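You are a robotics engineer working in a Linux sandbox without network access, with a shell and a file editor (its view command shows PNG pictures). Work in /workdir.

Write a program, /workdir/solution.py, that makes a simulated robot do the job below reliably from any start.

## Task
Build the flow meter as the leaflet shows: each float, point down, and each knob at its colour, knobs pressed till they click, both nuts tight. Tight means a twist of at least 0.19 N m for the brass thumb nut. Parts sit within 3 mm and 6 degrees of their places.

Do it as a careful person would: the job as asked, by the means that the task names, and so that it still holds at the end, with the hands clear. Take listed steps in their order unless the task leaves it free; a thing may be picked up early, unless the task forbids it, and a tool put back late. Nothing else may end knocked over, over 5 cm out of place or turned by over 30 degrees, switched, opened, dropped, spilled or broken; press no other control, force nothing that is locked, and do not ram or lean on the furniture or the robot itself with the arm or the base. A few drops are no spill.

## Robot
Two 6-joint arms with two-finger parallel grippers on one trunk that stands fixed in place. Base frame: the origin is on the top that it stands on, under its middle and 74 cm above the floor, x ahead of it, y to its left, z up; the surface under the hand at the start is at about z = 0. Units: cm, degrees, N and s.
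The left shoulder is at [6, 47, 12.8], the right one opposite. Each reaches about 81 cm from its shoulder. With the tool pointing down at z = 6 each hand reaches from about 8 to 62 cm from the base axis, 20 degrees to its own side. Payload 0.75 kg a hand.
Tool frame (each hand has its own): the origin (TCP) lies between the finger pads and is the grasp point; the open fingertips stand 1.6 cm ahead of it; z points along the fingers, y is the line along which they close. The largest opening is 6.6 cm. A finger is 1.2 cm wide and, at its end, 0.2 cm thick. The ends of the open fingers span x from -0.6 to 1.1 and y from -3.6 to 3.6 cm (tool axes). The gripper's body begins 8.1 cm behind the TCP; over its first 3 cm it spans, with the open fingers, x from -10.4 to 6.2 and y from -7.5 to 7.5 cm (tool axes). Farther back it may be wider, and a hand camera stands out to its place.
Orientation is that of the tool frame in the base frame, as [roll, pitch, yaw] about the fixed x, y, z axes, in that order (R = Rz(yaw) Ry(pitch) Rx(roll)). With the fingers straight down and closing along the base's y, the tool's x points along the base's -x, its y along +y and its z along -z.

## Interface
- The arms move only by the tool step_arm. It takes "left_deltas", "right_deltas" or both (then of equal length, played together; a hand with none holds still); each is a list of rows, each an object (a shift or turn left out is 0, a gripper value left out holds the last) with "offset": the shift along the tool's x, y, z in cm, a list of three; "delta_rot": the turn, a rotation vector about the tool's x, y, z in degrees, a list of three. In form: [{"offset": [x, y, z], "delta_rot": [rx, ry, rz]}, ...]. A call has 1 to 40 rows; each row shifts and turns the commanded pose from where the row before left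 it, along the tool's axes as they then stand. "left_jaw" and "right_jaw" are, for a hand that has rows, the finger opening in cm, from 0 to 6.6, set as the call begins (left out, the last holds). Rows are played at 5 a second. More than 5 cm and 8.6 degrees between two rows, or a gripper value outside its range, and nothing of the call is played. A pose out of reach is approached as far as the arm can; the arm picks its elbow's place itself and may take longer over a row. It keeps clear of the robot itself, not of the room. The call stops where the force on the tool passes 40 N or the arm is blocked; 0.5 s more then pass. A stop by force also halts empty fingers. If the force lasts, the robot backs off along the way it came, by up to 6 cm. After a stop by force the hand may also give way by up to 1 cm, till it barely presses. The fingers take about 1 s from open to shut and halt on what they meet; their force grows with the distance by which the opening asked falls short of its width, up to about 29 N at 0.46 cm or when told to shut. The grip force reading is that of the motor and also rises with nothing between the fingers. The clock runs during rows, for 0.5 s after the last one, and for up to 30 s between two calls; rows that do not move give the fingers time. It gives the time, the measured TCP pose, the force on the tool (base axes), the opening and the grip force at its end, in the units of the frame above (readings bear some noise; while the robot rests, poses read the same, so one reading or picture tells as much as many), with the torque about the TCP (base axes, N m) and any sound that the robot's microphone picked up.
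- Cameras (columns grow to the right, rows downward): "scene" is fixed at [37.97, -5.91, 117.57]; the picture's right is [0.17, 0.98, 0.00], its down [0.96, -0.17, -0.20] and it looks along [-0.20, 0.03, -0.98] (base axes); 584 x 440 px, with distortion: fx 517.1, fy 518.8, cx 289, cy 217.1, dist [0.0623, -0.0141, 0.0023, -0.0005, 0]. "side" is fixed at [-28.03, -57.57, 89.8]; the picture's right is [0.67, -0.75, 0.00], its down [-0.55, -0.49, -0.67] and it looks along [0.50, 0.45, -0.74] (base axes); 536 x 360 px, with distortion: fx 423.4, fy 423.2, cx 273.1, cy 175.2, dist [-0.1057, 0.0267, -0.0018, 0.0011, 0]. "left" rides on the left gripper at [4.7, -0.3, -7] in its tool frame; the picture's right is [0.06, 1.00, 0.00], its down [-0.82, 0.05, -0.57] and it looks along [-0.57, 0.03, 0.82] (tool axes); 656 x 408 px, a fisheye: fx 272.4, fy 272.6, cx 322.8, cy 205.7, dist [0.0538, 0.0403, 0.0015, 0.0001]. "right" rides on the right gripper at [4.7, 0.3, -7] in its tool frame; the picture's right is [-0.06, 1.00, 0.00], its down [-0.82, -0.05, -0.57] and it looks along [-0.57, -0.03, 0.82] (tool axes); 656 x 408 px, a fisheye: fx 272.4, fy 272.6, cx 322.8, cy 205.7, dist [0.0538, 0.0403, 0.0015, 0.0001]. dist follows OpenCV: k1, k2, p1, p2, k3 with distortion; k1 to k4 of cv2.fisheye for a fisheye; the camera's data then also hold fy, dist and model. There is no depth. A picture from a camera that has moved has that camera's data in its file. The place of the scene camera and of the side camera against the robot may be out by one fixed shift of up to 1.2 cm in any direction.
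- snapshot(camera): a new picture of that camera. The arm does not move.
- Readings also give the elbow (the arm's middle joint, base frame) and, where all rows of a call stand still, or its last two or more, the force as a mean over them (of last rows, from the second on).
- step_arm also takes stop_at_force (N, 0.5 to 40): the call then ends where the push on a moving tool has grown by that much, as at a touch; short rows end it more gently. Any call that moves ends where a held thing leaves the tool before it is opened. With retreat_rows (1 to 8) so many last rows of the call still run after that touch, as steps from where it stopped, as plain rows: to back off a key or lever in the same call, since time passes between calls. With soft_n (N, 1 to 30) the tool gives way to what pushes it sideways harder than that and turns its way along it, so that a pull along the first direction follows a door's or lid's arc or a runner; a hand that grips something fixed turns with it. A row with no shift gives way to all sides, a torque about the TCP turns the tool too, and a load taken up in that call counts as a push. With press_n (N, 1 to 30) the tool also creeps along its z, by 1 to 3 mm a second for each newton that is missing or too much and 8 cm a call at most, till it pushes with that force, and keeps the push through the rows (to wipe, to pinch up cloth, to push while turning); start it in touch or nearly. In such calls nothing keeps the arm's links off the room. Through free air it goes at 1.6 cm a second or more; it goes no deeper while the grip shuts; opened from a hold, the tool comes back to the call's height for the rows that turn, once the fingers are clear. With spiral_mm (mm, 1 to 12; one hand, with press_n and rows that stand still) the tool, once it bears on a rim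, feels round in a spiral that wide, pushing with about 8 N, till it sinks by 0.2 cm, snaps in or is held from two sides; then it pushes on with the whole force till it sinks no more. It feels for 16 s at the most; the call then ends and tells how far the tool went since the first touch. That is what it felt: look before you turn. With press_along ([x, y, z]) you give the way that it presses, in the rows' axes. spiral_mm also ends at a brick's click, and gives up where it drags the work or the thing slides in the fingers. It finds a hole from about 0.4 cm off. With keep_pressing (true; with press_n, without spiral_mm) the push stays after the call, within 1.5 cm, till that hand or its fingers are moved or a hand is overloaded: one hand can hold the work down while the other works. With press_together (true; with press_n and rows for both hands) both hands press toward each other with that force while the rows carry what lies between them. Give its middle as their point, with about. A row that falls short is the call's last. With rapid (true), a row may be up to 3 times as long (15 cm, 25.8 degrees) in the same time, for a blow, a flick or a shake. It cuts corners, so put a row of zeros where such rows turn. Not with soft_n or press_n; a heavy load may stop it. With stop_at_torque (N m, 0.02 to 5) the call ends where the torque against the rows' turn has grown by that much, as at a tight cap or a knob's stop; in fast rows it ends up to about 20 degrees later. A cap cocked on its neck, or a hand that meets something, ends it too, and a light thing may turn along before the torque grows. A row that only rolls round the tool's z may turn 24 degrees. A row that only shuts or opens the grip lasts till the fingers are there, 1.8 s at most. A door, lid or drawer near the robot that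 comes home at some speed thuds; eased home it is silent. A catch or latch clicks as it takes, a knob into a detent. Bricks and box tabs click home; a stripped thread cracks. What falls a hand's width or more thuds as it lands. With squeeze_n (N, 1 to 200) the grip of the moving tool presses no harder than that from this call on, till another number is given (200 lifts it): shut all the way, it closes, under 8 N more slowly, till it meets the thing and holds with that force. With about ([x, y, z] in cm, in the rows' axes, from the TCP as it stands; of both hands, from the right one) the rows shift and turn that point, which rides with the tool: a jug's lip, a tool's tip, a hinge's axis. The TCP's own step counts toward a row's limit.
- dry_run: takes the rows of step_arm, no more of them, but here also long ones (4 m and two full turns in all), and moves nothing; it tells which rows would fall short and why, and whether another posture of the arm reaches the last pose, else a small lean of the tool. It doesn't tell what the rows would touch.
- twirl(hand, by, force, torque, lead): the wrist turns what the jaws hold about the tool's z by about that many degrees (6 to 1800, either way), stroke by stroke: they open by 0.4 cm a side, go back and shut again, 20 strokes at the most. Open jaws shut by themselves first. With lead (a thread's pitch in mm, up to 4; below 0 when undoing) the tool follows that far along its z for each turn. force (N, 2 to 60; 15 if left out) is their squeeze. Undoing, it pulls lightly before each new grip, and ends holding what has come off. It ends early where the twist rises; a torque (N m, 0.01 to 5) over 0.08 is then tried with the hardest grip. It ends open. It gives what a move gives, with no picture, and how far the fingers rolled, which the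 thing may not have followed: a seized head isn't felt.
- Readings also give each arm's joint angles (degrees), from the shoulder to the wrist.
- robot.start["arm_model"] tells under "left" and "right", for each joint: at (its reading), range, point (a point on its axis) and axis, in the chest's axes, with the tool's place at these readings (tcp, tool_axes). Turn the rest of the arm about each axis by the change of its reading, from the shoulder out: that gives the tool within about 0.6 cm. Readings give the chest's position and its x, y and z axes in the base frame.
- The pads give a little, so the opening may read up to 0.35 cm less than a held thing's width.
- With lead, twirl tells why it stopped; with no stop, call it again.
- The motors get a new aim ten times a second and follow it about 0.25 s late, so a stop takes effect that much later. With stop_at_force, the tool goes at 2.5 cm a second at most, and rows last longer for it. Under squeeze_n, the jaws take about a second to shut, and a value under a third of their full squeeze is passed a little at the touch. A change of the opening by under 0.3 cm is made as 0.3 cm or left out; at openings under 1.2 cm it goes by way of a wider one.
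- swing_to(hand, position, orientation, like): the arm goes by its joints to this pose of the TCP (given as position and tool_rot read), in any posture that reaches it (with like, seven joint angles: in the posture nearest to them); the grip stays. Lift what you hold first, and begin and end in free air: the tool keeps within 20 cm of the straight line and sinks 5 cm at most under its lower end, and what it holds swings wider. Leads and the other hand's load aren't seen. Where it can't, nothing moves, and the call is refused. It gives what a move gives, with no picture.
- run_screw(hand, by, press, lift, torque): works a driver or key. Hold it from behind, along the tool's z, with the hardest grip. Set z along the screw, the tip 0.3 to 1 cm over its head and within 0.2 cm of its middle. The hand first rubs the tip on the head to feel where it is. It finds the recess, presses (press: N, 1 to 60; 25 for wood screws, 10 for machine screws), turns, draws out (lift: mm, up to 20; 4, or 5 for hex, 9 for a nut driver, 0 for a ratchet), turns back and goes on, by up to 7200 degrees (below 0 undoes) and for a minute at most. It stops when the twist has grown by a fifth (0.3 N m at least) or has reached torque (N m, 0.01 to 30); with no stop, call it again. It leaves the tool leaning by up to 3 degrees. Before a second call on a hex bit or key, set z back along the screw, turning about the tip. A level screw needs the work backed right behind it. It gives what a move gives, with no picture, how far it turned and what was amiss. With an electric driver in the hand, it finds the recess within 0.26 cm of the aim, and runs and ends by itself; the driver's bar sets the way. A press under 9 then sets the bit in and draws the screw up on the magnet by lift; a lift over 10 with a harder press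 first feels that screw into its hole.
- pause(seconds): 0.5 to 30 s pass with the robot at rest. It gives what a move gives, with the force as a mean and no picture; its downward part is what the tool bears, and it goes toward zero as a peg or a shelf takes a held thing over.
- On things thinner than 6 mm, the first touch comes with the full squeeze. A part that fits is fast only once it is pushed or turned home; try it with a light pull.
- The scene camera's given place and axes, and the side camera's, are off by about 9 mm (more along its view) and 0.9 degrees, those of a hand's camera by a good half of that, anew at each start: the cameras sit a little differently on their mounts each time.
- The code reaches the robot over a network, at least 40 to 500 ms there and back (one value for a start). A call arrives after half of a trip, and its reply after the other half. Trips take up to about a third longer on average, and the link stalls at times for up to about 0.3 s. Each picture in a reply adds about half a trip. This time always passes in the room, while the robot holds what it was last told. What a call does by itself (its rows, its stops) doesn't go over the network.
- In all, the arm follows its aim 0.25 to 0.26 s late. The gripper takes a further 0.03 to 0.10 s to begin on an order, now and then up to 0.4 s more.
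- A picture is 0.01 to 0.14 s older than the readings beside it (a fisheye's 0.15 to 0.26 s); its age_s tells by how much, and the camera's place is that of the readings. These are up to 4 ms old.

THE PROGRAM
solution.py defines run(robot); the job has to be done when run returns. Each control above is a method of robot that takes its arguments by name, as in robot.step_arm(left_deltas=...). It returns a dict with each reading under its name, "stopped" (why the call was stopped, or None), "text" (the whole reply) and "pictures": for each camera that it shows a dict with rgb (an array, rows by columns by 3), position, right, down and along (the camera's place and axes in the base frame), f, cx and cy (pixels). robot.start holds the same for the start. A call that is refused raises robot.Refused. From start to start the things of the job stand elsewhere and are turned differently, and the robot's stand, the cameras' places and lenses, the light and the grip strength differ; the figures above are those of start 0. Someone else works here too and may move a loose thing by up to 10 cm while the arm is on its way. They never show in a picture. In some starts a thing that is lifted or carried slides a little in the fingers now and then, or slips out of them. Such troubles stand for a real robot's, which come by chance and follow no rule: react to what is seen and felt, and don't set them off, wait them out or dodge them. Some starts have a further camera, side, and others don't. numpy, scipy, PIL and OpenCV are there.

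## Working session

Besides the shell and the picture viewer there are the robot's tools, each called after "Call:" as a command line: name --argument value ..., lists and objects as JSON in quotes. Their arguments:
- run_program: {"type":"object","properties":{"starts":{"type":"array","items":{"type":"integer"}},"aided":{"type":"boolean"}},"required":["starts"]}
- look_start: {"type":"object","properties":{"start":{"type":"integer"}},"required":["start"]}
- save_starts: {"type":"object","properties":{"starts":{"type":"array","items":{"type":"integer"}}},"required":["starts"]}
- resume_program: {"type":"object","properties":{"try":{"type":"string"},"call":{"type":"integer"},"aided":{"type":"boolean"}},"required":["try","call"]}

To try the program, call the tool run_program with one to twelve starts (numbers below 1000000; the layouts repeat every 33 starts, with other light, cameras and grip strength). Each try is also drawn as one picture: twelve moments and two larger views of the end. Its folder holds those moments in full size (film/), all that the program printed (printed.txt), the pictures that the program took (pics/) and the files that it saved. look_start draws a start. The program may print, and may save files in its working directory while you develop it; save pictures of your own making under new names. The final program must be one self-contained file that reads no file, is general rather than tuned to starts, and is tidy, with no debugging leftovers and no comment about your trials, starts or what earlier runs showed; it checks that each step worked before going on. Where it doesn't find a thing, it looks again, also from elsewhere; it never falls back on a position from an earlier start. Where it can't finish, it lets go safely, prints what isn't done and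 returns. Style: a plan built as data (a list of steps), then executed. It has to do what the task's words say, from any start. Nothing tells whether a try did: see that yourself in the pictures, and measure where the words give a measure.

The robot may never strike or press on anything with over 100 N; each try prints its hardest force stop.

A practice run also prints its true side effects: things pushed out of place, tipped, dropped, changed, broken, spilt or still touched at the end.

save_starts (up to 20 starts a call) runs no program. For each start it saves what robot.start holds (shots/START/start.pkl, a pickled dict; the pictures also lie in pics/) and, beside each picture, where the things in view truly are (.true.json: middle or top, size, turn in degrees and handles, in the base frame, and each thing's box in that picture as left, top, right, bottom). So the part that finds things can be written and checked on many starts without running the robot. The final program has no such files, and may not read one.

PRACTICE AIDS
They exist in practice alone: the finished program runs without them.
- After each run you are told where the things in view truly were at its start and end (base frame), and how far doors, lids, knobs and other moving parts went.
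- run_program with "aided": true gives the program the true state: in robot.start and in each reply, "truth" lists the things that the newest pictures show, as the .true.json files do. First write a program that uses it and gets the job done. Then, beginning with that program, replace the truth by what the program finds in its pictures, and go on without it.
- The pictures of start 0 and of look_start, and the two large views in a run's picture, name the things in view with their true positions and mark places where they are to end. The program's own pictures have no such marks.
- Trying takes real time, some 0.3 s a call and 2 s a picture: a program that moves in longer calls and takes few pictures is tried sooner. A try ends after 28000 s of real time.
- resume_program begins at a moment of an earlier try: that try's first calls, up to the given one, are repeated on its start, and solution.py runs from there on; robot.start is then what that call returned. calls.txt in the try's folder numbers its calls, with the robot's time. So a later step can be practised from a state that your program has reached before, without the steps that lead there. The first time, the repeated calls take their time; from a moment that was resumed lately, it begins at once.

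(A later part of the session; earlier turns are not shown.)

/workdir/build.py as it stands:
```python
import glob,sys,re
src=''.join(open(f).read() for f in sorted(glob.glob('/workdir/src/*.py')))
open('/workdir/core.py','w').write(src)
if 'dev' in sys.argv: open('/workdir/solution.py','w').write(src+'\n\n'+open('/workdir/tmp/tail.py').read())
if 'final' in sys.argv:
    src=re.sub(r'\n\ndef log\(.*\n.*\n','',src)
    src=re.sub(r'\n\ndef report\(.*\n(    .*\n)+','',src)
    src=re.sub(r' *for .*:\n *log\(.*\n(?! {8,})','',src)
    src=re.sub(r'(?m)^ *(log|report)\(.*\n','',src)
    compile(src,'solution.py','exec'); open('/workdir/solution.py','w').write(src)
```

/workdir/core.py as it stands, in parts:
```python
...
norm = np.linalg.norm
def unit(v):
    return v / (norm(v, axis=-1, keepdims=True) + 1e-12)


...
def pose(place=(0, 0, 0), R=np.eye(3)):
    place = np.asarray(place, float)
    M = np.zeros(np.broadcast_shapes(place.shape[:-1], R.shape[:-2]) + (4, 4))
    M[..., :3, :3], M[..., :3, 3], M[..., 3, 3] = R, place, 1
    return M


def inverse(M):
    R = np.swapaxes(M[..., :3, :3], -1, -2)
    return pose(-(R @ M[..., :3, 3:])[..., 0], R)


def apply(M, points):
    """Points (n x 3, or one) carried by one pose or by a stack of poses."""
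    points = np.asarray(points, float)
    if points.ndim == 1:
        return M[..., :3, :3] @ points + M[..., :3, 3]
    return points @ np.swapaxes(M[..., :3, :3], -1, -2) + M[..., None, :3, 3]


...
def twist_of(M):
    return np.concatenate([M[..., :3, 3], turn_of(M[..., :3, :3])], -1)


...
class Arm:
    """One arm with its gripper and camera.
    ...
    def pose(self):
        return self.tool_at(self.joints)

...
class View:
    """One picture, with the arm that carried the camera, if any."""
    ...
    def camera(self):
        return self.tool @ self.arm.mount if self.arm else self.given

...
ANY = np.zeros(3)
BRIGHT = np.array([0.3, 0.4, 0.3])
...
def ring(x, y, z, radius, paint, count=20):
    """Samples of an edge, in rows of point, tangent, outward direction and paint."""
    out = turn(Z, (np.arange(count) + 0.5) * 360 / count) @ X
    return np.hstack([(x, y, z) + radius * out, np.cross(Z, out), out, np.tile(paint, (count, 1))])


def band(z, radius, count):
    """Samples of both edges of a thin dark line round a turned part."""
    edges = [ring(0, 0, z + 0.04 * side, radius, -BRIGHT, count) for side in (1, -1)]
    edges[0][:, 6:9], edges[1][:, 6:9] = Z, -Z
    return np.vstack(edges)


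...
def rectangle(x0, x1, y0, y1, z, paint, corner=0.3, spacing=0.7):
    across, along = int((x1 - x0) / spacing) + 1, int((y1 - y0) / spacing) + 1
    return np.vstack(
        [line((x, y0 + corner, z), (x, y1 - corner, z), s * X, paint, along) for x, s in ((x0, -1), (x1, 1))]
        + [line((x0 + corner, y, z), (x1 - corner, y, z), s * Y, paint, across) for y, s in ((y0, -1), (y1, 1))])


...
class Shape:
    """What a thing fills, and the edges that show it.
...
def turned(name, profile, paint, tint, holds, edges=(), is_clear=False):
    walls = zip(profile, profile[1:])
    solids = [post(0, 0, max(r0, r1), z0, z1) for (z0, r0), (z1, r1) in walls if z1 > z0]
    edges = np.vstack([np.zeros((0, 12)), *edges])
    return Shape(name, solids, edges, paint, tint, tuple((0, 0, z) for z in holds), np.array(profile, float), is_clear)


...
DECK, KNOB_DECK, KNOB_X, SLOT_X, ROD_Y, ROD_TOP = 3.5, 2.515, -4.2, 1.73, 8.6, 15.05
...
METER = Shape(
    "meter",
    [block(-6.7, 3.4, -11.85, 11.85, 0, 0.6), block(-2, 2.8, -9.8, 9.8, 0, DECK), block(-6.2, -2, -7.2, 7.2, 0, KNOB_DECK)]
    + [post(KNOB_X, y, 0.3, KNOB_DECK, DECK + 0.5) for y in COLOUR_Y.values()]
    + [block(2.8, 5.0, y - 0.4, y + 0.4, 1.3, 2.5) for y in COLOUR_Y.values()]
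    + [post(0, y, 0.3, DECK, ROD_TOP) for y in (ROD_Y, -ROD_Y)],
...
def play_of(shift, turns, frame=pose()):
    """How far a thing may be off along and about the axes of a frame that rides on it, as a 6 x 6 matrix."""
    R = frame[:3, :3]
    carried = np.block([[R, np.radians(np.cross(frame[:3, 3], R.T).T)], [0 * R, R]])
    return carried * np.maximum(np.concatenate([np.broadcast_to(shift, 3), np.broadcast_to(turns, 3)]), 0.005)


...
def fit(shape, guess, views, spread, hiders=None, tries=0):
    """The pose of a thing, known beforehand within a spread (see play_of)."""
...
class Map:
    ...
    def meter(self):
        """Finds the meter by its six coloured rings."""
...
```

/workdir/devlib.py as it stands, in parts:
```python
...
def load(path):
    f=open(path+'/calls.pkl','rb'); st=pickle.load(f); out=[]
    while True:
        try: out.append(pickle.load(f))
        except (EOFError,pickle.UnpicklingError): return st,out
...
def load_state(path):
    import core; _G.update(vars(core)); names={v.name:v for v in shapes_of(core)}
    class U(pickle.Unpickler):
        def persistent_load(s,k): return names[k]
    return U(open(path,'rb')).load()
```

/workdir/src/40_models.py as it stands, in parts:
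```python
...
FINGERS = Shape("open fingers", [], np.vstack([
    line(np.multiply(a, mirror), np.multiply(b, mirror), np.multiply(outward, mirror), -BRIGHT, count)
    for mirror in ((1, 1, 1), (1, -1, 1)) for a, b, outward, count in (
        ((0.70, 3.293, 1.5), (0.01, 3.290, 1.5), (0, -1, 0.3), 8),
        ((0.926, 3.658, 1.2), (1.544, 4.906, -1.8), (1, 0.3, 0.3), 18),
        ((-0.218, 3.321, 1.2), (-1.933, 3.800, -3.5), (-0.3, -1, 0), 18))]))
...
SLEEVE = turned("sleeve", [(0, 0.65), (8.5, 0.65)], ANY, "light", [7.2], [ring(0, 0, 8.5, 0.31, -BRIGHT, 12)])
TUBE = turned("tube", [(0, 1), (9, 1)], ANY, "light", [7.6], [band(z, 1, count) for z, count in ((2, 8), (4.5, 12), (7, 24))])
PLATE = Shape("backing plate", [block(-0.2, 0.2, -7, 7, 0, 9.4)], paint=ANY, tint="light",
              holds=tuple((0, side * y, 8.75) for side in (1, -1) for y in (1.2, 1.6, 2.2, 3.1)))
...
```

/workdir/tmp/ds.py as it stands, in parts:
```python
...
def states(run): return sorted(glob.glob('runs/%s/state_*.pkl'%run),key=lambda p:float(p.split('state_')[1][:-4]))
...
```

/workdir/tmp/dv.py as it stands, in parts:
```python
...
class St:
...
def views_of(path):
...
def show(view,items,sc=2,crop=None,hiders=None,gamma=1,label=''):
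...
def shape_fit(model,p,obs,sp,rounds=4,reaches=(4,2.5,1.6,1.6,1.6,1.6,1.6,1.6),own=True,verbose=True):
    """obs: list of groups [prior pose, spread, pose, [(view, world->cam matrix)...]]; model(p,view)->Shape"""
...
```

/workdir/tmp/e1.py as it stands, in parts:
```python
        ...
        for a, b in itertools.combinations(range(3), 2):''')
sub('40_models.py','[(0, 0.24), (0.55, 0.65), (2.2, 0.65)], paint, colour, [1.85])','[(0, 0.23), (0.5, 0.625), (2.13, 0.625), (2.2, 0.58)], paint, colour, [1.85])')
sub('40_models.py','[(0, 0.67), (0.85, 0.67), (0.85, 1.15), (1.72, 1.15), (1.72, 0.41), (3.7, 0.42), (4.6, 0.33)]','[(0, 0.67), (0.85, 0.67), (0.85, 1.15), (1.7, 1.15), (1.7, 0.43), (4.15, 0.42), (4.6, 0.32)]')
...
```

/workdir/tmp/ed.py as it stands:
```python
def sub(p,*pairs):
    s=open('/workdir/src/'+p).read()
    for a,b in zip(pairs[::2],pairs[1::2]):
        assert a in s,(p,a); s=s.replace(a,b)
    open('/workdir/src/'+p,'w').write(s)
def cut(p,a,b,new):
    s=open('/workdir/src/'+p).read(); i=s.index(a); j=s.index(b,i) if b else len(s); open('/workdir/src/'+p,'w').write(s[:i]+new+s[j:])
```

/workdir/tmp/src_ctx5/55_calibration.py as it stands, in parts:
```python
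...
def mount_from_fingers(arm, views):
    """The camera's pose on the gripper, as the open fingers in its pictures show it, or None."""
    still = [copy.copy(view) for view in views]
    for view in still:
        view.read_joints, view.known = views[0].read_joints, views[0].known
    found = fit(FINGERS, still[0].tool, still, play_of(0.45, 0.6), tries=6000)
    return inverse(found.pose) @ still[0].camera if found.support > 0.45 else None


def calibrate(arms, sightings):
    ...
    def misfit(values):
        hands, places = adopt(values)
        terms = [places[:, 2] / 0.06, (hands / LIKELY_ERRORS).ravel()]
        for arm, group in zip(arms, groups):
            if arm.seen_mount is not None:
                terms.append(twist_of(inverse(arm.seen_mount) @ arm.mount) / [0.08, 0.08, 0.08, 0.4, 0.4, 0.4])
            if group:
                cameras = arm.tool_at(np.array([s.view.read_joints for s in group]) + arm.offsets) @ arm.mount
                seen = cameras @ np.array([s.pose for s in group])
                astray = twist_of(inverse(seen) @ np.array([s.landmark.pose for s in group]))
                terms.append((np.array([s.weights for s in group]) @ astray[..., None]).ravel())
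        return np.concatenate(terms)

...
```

View /workdir/tmp/o.png

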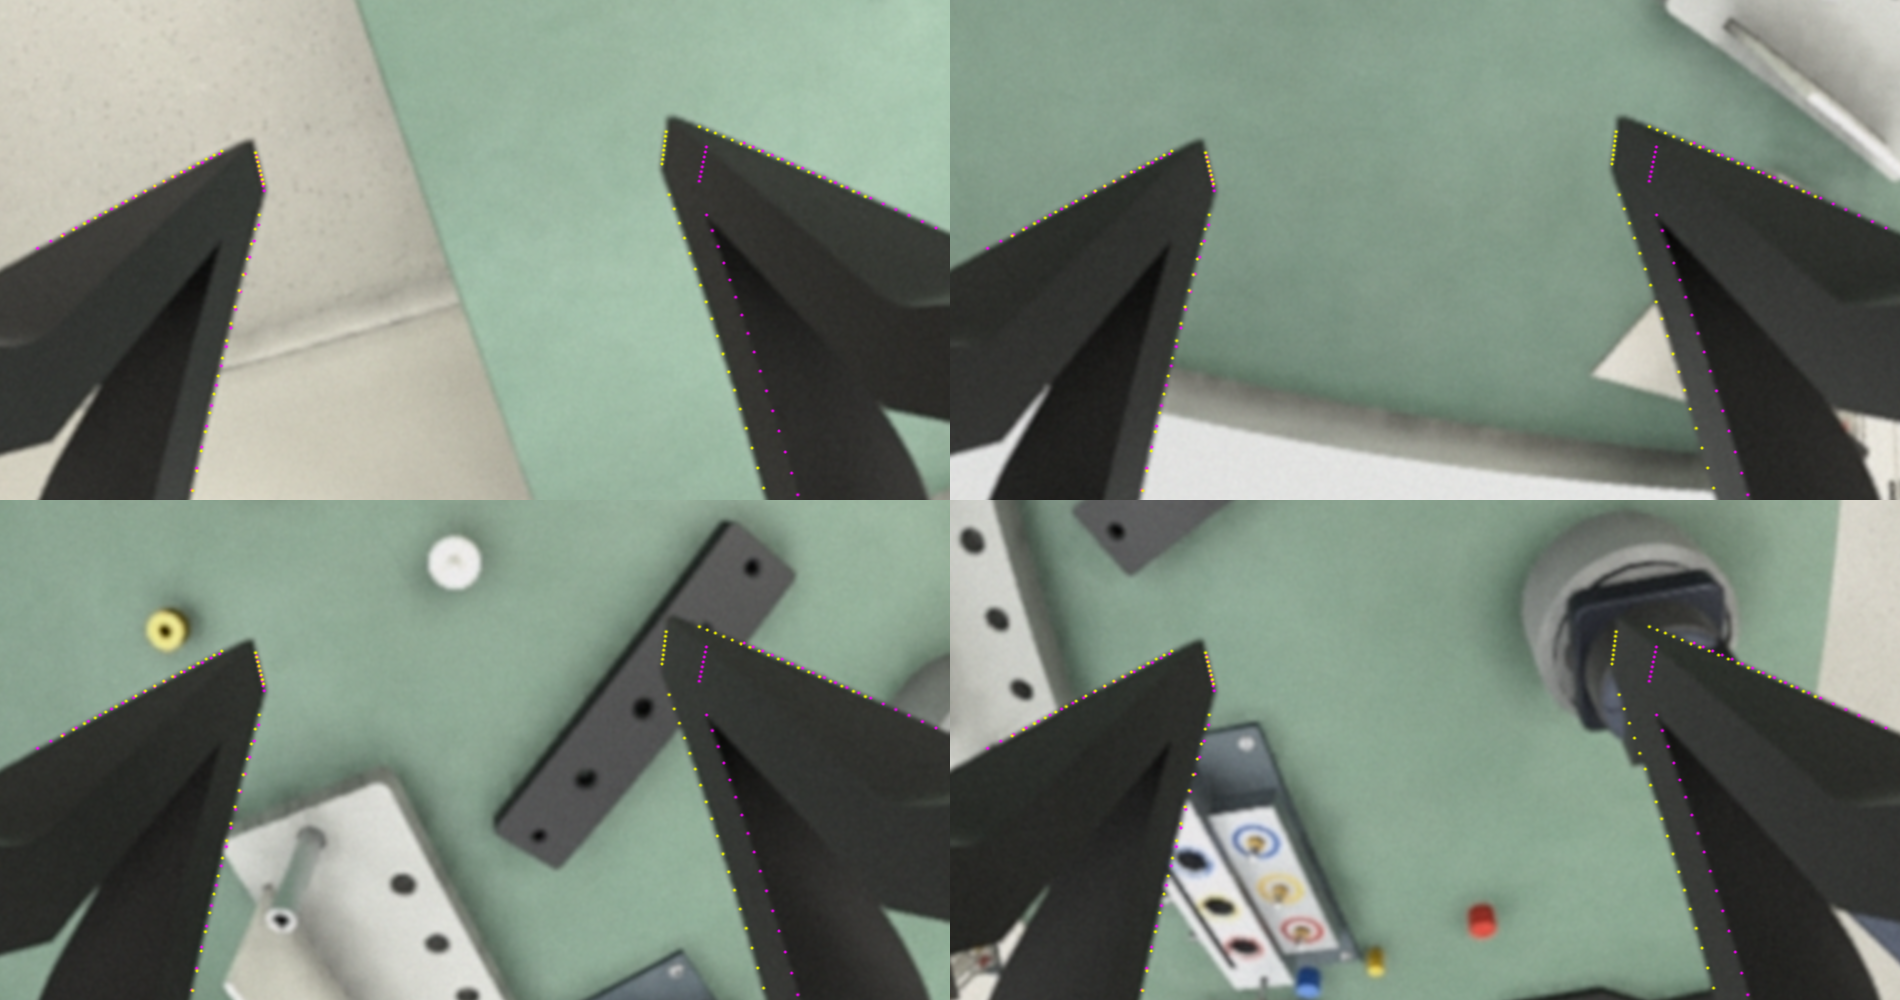

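Call:
save_starts --starts '[100,101,102,103,104,105,106,107,108,109,110,111,112,113,114,115,116,117,118,119]'

```text
shots/100: start.pkl, pics/000_scene.true.json, pics/000_right.true.json, pics/000_left.true.json, pics/000_side.true.json
shots/101: start.pkl, pics/000_scene.true.json, pics/000_right.true.json, pics/000_left.true.json, pics/000_side.true.json
shots/102: start.pkl, pics/000_scene.true.json, pics/000_right.true.json, pics/000_left.true.json, pics/000_side.true.json
shots/103: start.pkl, pics/000_scene.true.json, pics/000_right.true.json, pics/000_left.true.json, pics/000_side.true.json
shots/104: start.pkl, pics/000_scene.true.json, pics/000_right.true.json, pics/000_left.true.json, pics/000_side.true.json
shots/105: start.pkl, pics/000_scene.true.json, pics/000_right.true.json, pics/000_left.true.json, pics/000_side.true.json
shots/106: start.pkl, pics/000_scene.true.json, pics/000_right.true.json, pics/000_left.true.json, pics/000_side.true.json
shots/107: start.pkl, pics/000_scene.true.json, pics/000_right.true.json, pics/000_left.true.json, pics/000_side.true.json
shots/108: start.pkl, pics/000_scene.true.json, pics/000_right.true.json, pics/000_left.true.json, pics/000_side.true.json
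shots/109: start.pkl, pics/000_scene.true.json, pics/000_right.true.json, pics/000_left.true.json, pics/000_side.true.json
shots/110: start.pkl, pics/000_scene.true.json, pics/000_right.true.json, pics/000_left.true.json, pics/000_side.true.json
shots/111: start.pkl, pics/000_scene.true.json, pics/000_right.true.json, pics/000_left.true.json, pics/000_side.true.json
shots/112: start.pkl, pics/000_scene.true.json, pics/000_right.true.json, pics/000_left.true.json, pics/000_side.true.json
shots/113: start.pkl, pics/000_scene.true.json, pics/000_right.true.json, pics/000_left.true.json, pics/000_side.true.json
shots/114: start.pkl, pics/000_scene.true.json, pics/000_right.true.json, pics/000_left.true.json, pics/000_side.true.json
shots/115: start.pkl, pics/000_scene.true.json, pics/000_right.true.json, pics/000_left.true.json, pics/000_side.true.json
shots/116: start.pkl, pics/000_scene.true.json, pics/000_right.true.json, pics/000_left.true.json, pics/000_side.true.json
shots/117: start.pkl, pics/000_scene.true.json, pics/000_right.true.json, pics/000_left.true.json, pics/000_side.true.json
shots/118: start.pkl, pics/000_scene.true.json, pics/000_right.true.json, pics/000_left.true.json, pics/000_side.true.json
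shots/119: start.pkl, pics/000_scene.true.json, pics/000_right.true.json, pics/000_left.true.json, pics/000_side.true.json
```

```bash
cd /workdir && cat > tmp/e3.py <<'E'
from ed import *
sub('55_calibration.py','''    found = fit(FINGERS, still[0].tool, still, play_of(0.45, 0.6), tries=6000)
    return inverse(found.pose) @ still[0].camera if found.support > 0.45 else None''','''    along = unit(arm.mount[:3, 3])
    found = max((fit(FINGERS, still[0].tool @ pose(far * along), still, play_of(0.5, 0.5), tries=4000)
                 for far in (-2, -1, 0, 1, 2)), key=lambda f: f.count)
    found = max(found, fit(FINGERS, found.pose, still, play_of(0.3, 0.5), tries=4000), key=lambda f: f.count)
    return inverse(found.pose) @ still[0].camera if found.support > 0.55 else None''',
'''terms.append(twist_of(inverse(arm.seen_mount) @ arm.mount) / [0.08, 0.08, 0.08, 0.4, 0.4, 0.4])''',
'''terms.append(twist_of(arm.mount @ inverse(arm.seen_mount)) / [0.08, 0.025, 0.08, 0.4, 0.4, 0.4])''')
sub('40_models.py','''TUBE = turned("tube", [(0, 1), (9, 1)], ANY, "light", [7.6], [band(z, 1, count) for z, count in ((2, 8), (4.5, 12), (7, 24))])''',
'''TUBE = turned("tube", [(0, 1), (9, 1)], ANY, "light", [7.6],
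              [band(4.5, 1.02, 10), band(7, 1.02, 24), ring(0, 0, 9, 0.71, -BRIGHT, 20)], is_clear=True)''')
E
python3 tmp/e3.py; python3 build.py; cat > tmp/m2.py <<'E'
from dv import *
R=[]
for s in [*range(33),*range(100,120)][int(sys.argv[1])::2]:
    st=pickle.load(open(f'shots/{s}/start.pkl','rb'))
    for h in ('left','right'):
        a=Arm(St(st),h); v=View(st['pictures'][h],a); t=time.time(); m=mount_from_fingers(a,[v]); t=time.time()-t
        if m is None: print(s,h,'NONE'); continue
        w=v.camera@inverse(m); f=fit(FINGERS,w,[v],play_of(.05,.1)); d=twist_of(inverse(v.tool)@w); R.append([*d,f.support,t])
        if f.support<.85 or np.abs(d[3:]).max()>1.3: print(s,h,d,f.support)
R=np.array(R); print(R.std(0),np.abs(R).max(0),np.median(R,0),np.corrcoef(R[:,0],R[:,2])[0,1])
E
(python3 tmp/m2.py 0 > tmp/a.txt & python3 tmp/m2.py 1 > tmp/b.txt; wait); cat tmp/a.txt tmp/b.txt
```

```text
[0.51 0.33 0.55 0.36 0.24 0.37 0.01 0.1 ] [1.61 0.91 1.26 1.   0.72 1.08 0.99 0.79] [0.08 0.01 0.12 0.12 0.08 0.11 0.97 0.56] -0.6766112868906584
[0.41 0.31 0.57 0.38 0.32 0.38 0.02 0.09] [1.09 1.07 1.54 0.98 0.92 0.98 0.99 0.77] [-0.08  0.06  0.06  0.01  0.09 -0.04  0.97  0.66] -0.6426616973227897
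```

```bash
cd /workdir && cat > tmp/m3.py <<'E'
from ds import *
obs=[]; ims=[]
for run in ['022_start3','022_start23','022_start1']:
    st,A,V=views_of('runs/'+run); S=[load_state(f) for f in states(run)]; b=S[0][0]; arms={a.side:a for a in b.arms}
    for v in V:
        v.arm=arms[v.arm.side]; v.known=(None,None)
        if v.call<S[5][2] and norm(v.camera[:3,3]-b.meter.middle)<24:
            f=fit(METER,b.meter.pose,[v],play_of(.15,.4),None,200)
            if f.support>.7 and f.count>100: obs.append([f.pose,np.array([.003,.003,.003,.01,.01,.01]),f.pose,[(v,inverse(v.camera))]])
print(len(obs))
mk=lambda p,v:Shape('s',[],rectangle(p[0],p[1],p[2],p[3],DECK,-BRIGHT,.1,.12))
p=shape_fit(mk,[1.46,2.01,-7.15,7.15],obs,[.1,.1,.2,.2],rounds=5,reaches=(4,3,2,1.6,1.6))
o=sorted(obs,key=lambda o:norm(o[3][0][0].camera[:3,3]-apply(o[0],(1.7,7,3.5))))[:8]
for x in o:
    v=x[3][0][0]; ims.append(show(v,[(Shape('s',[],rectangle(p[0],p[1],6,p[3],DECK,-BRIGHT,.1,.2)),x[0])],8,(55,55)))
cv2.imwrite('tmp/o.png',np.vstack([np.hstack(ims[:4]),np.hstack(ims[4:])]))
E
python3 tmp/m3.py; grep -h -A14 'backing plate .* cost' runs/021_start{5,8}/log.txt | grep -v 'rack\|meter' | cut -c1-150
```

```text
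45
rms 0.34 support 0.62 
p  [1.472, 1.992, -7.113, 7.152] 
sd [0.0, 0.001, 0.003, 0.002]
 565   921 backing plate right cost 2.6 final True lean 12 13 at [ 35.35 -20.21   5.34] opening 1.8
 565   921 TROUBLE backing plate: the right arm finds no free way
 570   929 backing plate right cost 2.6 final True lean 12 13 at [ 35.35 -20.21   5.34] opening 1.8
 573   936   backing plate 0.81/34 [-0.06 -0.05  0.04  0.01 -0.05 -0.41]
 578   942   backing plate 0.76/34 [-0.03 -0.03  0.06  0.06  0.39 -0.03]
 579   944   grip off [ 0.13 -0.03  0.08  0.03  0.22 -0.04] width 0.29 force 32.7
 583   952   load 0.71/41 [-0.    0.01  0.01  0.03 -0.64  0.18] w 0.29 | err [-0.03  0.04  0.12] tilt 2/2
 583   952   load 0.69/40 [ 0.04  0.    0.05 -0.01 -1.11  0.13] w 0.29 | err [-0.03  0.04  0.08] tilt 2/2
 586   955   load 0.73/43 [ 0.    0.    0.   -0.08  0.    0.03] w 0.29 | err [0.01 0.1  0.05] tilt 2/2
 586   955   load 0.73/43 [ 0.01  0.   -0.   -0.08 -0.04  0.02] w 0.29 | err [0.01 0.09 0.05] tilt 2/2
 595   967   settled [-0.07 -0.03  0.79 -0.16  0.12] F [5.0, 8.7, 1.5] 0.29 
 596   968   plunged [ 0.01  0.01 -0.05 -0.05  0.02] F [5.2, 10.6, 1.2] 0.29 
 596   968   release [ 0.01  0.01 -0.05 -0.05  0.02] F [5.2, 10.6, 1.2] 0.29 
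--
 642  1179 backing plate right cost 2.1 final True lean 0 2 at [ 30.22 -25.34   5.34] opening 1.8
 642  1179 TROUBLE backing plate: the right arm finds no free way
 647  1187 backing plate right cost 2.1 final True lean 0 2 at [ 30.22 -25.34   5.34] opening 1.8
 650  1194   backing plate 0.95/57 [ 0.01 -0.06 -0.01 -0.19  0.33  0.15]
 654  1199   backing plate 0.81/49 [ 0.02 -0.01  0.   -0.09  0.04  0.05]
 655  1201   grip off [ 0.08 -0.08  0.11 -0.14 -0.36  0.09] width 0.3 force 32.5
 659  1208   load 0.74/55 [ 0.   -0.    0.    0.05 -0.16  0.11] w 0.3 | err [0.01 0.06 0.05] tilt 2/1
 659  1208   load 0.74/55 [ 0.   -0.    0.02  0.05 -0.16  0.14] w 0.3 | err [0.01 0.06 0.03] tilt 2/1
 662  1212   load 0.73/54 [-0.   -0.    0.01 -0.08 -0.07  0.03] w 0.3 | err [0.01 0.08 0.1 ] tilt 2/1
 662  1212   load 0.73/54 [-0.   -0.    0.02 -0.07 -0.09  0.03] w 0.3 | err [0.01 0.08 0.09] tilt 2/1
 663  1214   settled [-0.01  0.05  0.92 -0.11 -0.04] F [2.3, 5.9, 1.7] 0.3 
 664  1215   plunged [0.03 0.07 0.05 0.28 0.12] F [1.9, 3.7, 1.8] 0.3 
 664  1215   release [0.03 0.07 0.05 0.28 0.12] F [1.9, 3.7, 1.8] 0.3 
```

View /workdir/tmp/o.png

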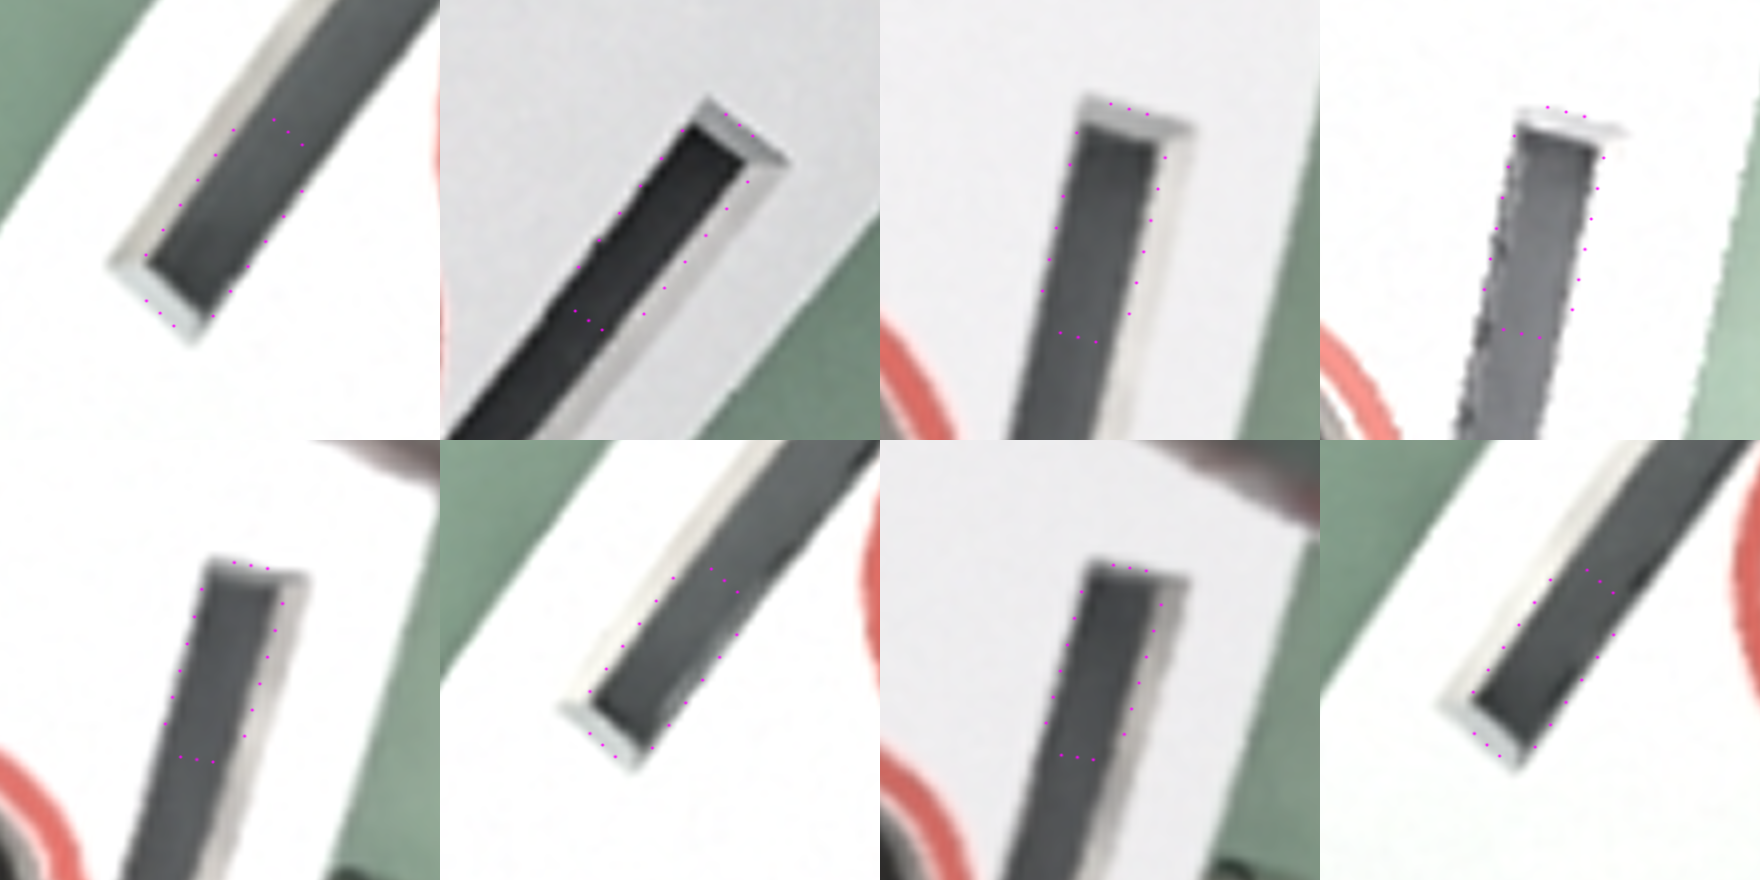

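```bash
cd /workdir && wc -l src/*.py
```

```text
  112 src/10_geometry.py
  195 src/20_arm.py
   91 src/25_view.py
  152 src/30_space.py
  162 src/35_shapes.py
   61 src/40_models.py
  130 src/45_fit.py
  145 src/50_search.py
   67 src/52_finder.py
   73 src/55_calibration.py
   73 src/60_bench.py
  129 src/65_survey.py
  134 src/70_grips.py
  302 src/80_skills.py
   51 src/90_plan.py
  142 src/95_run.py
 2019 total
```

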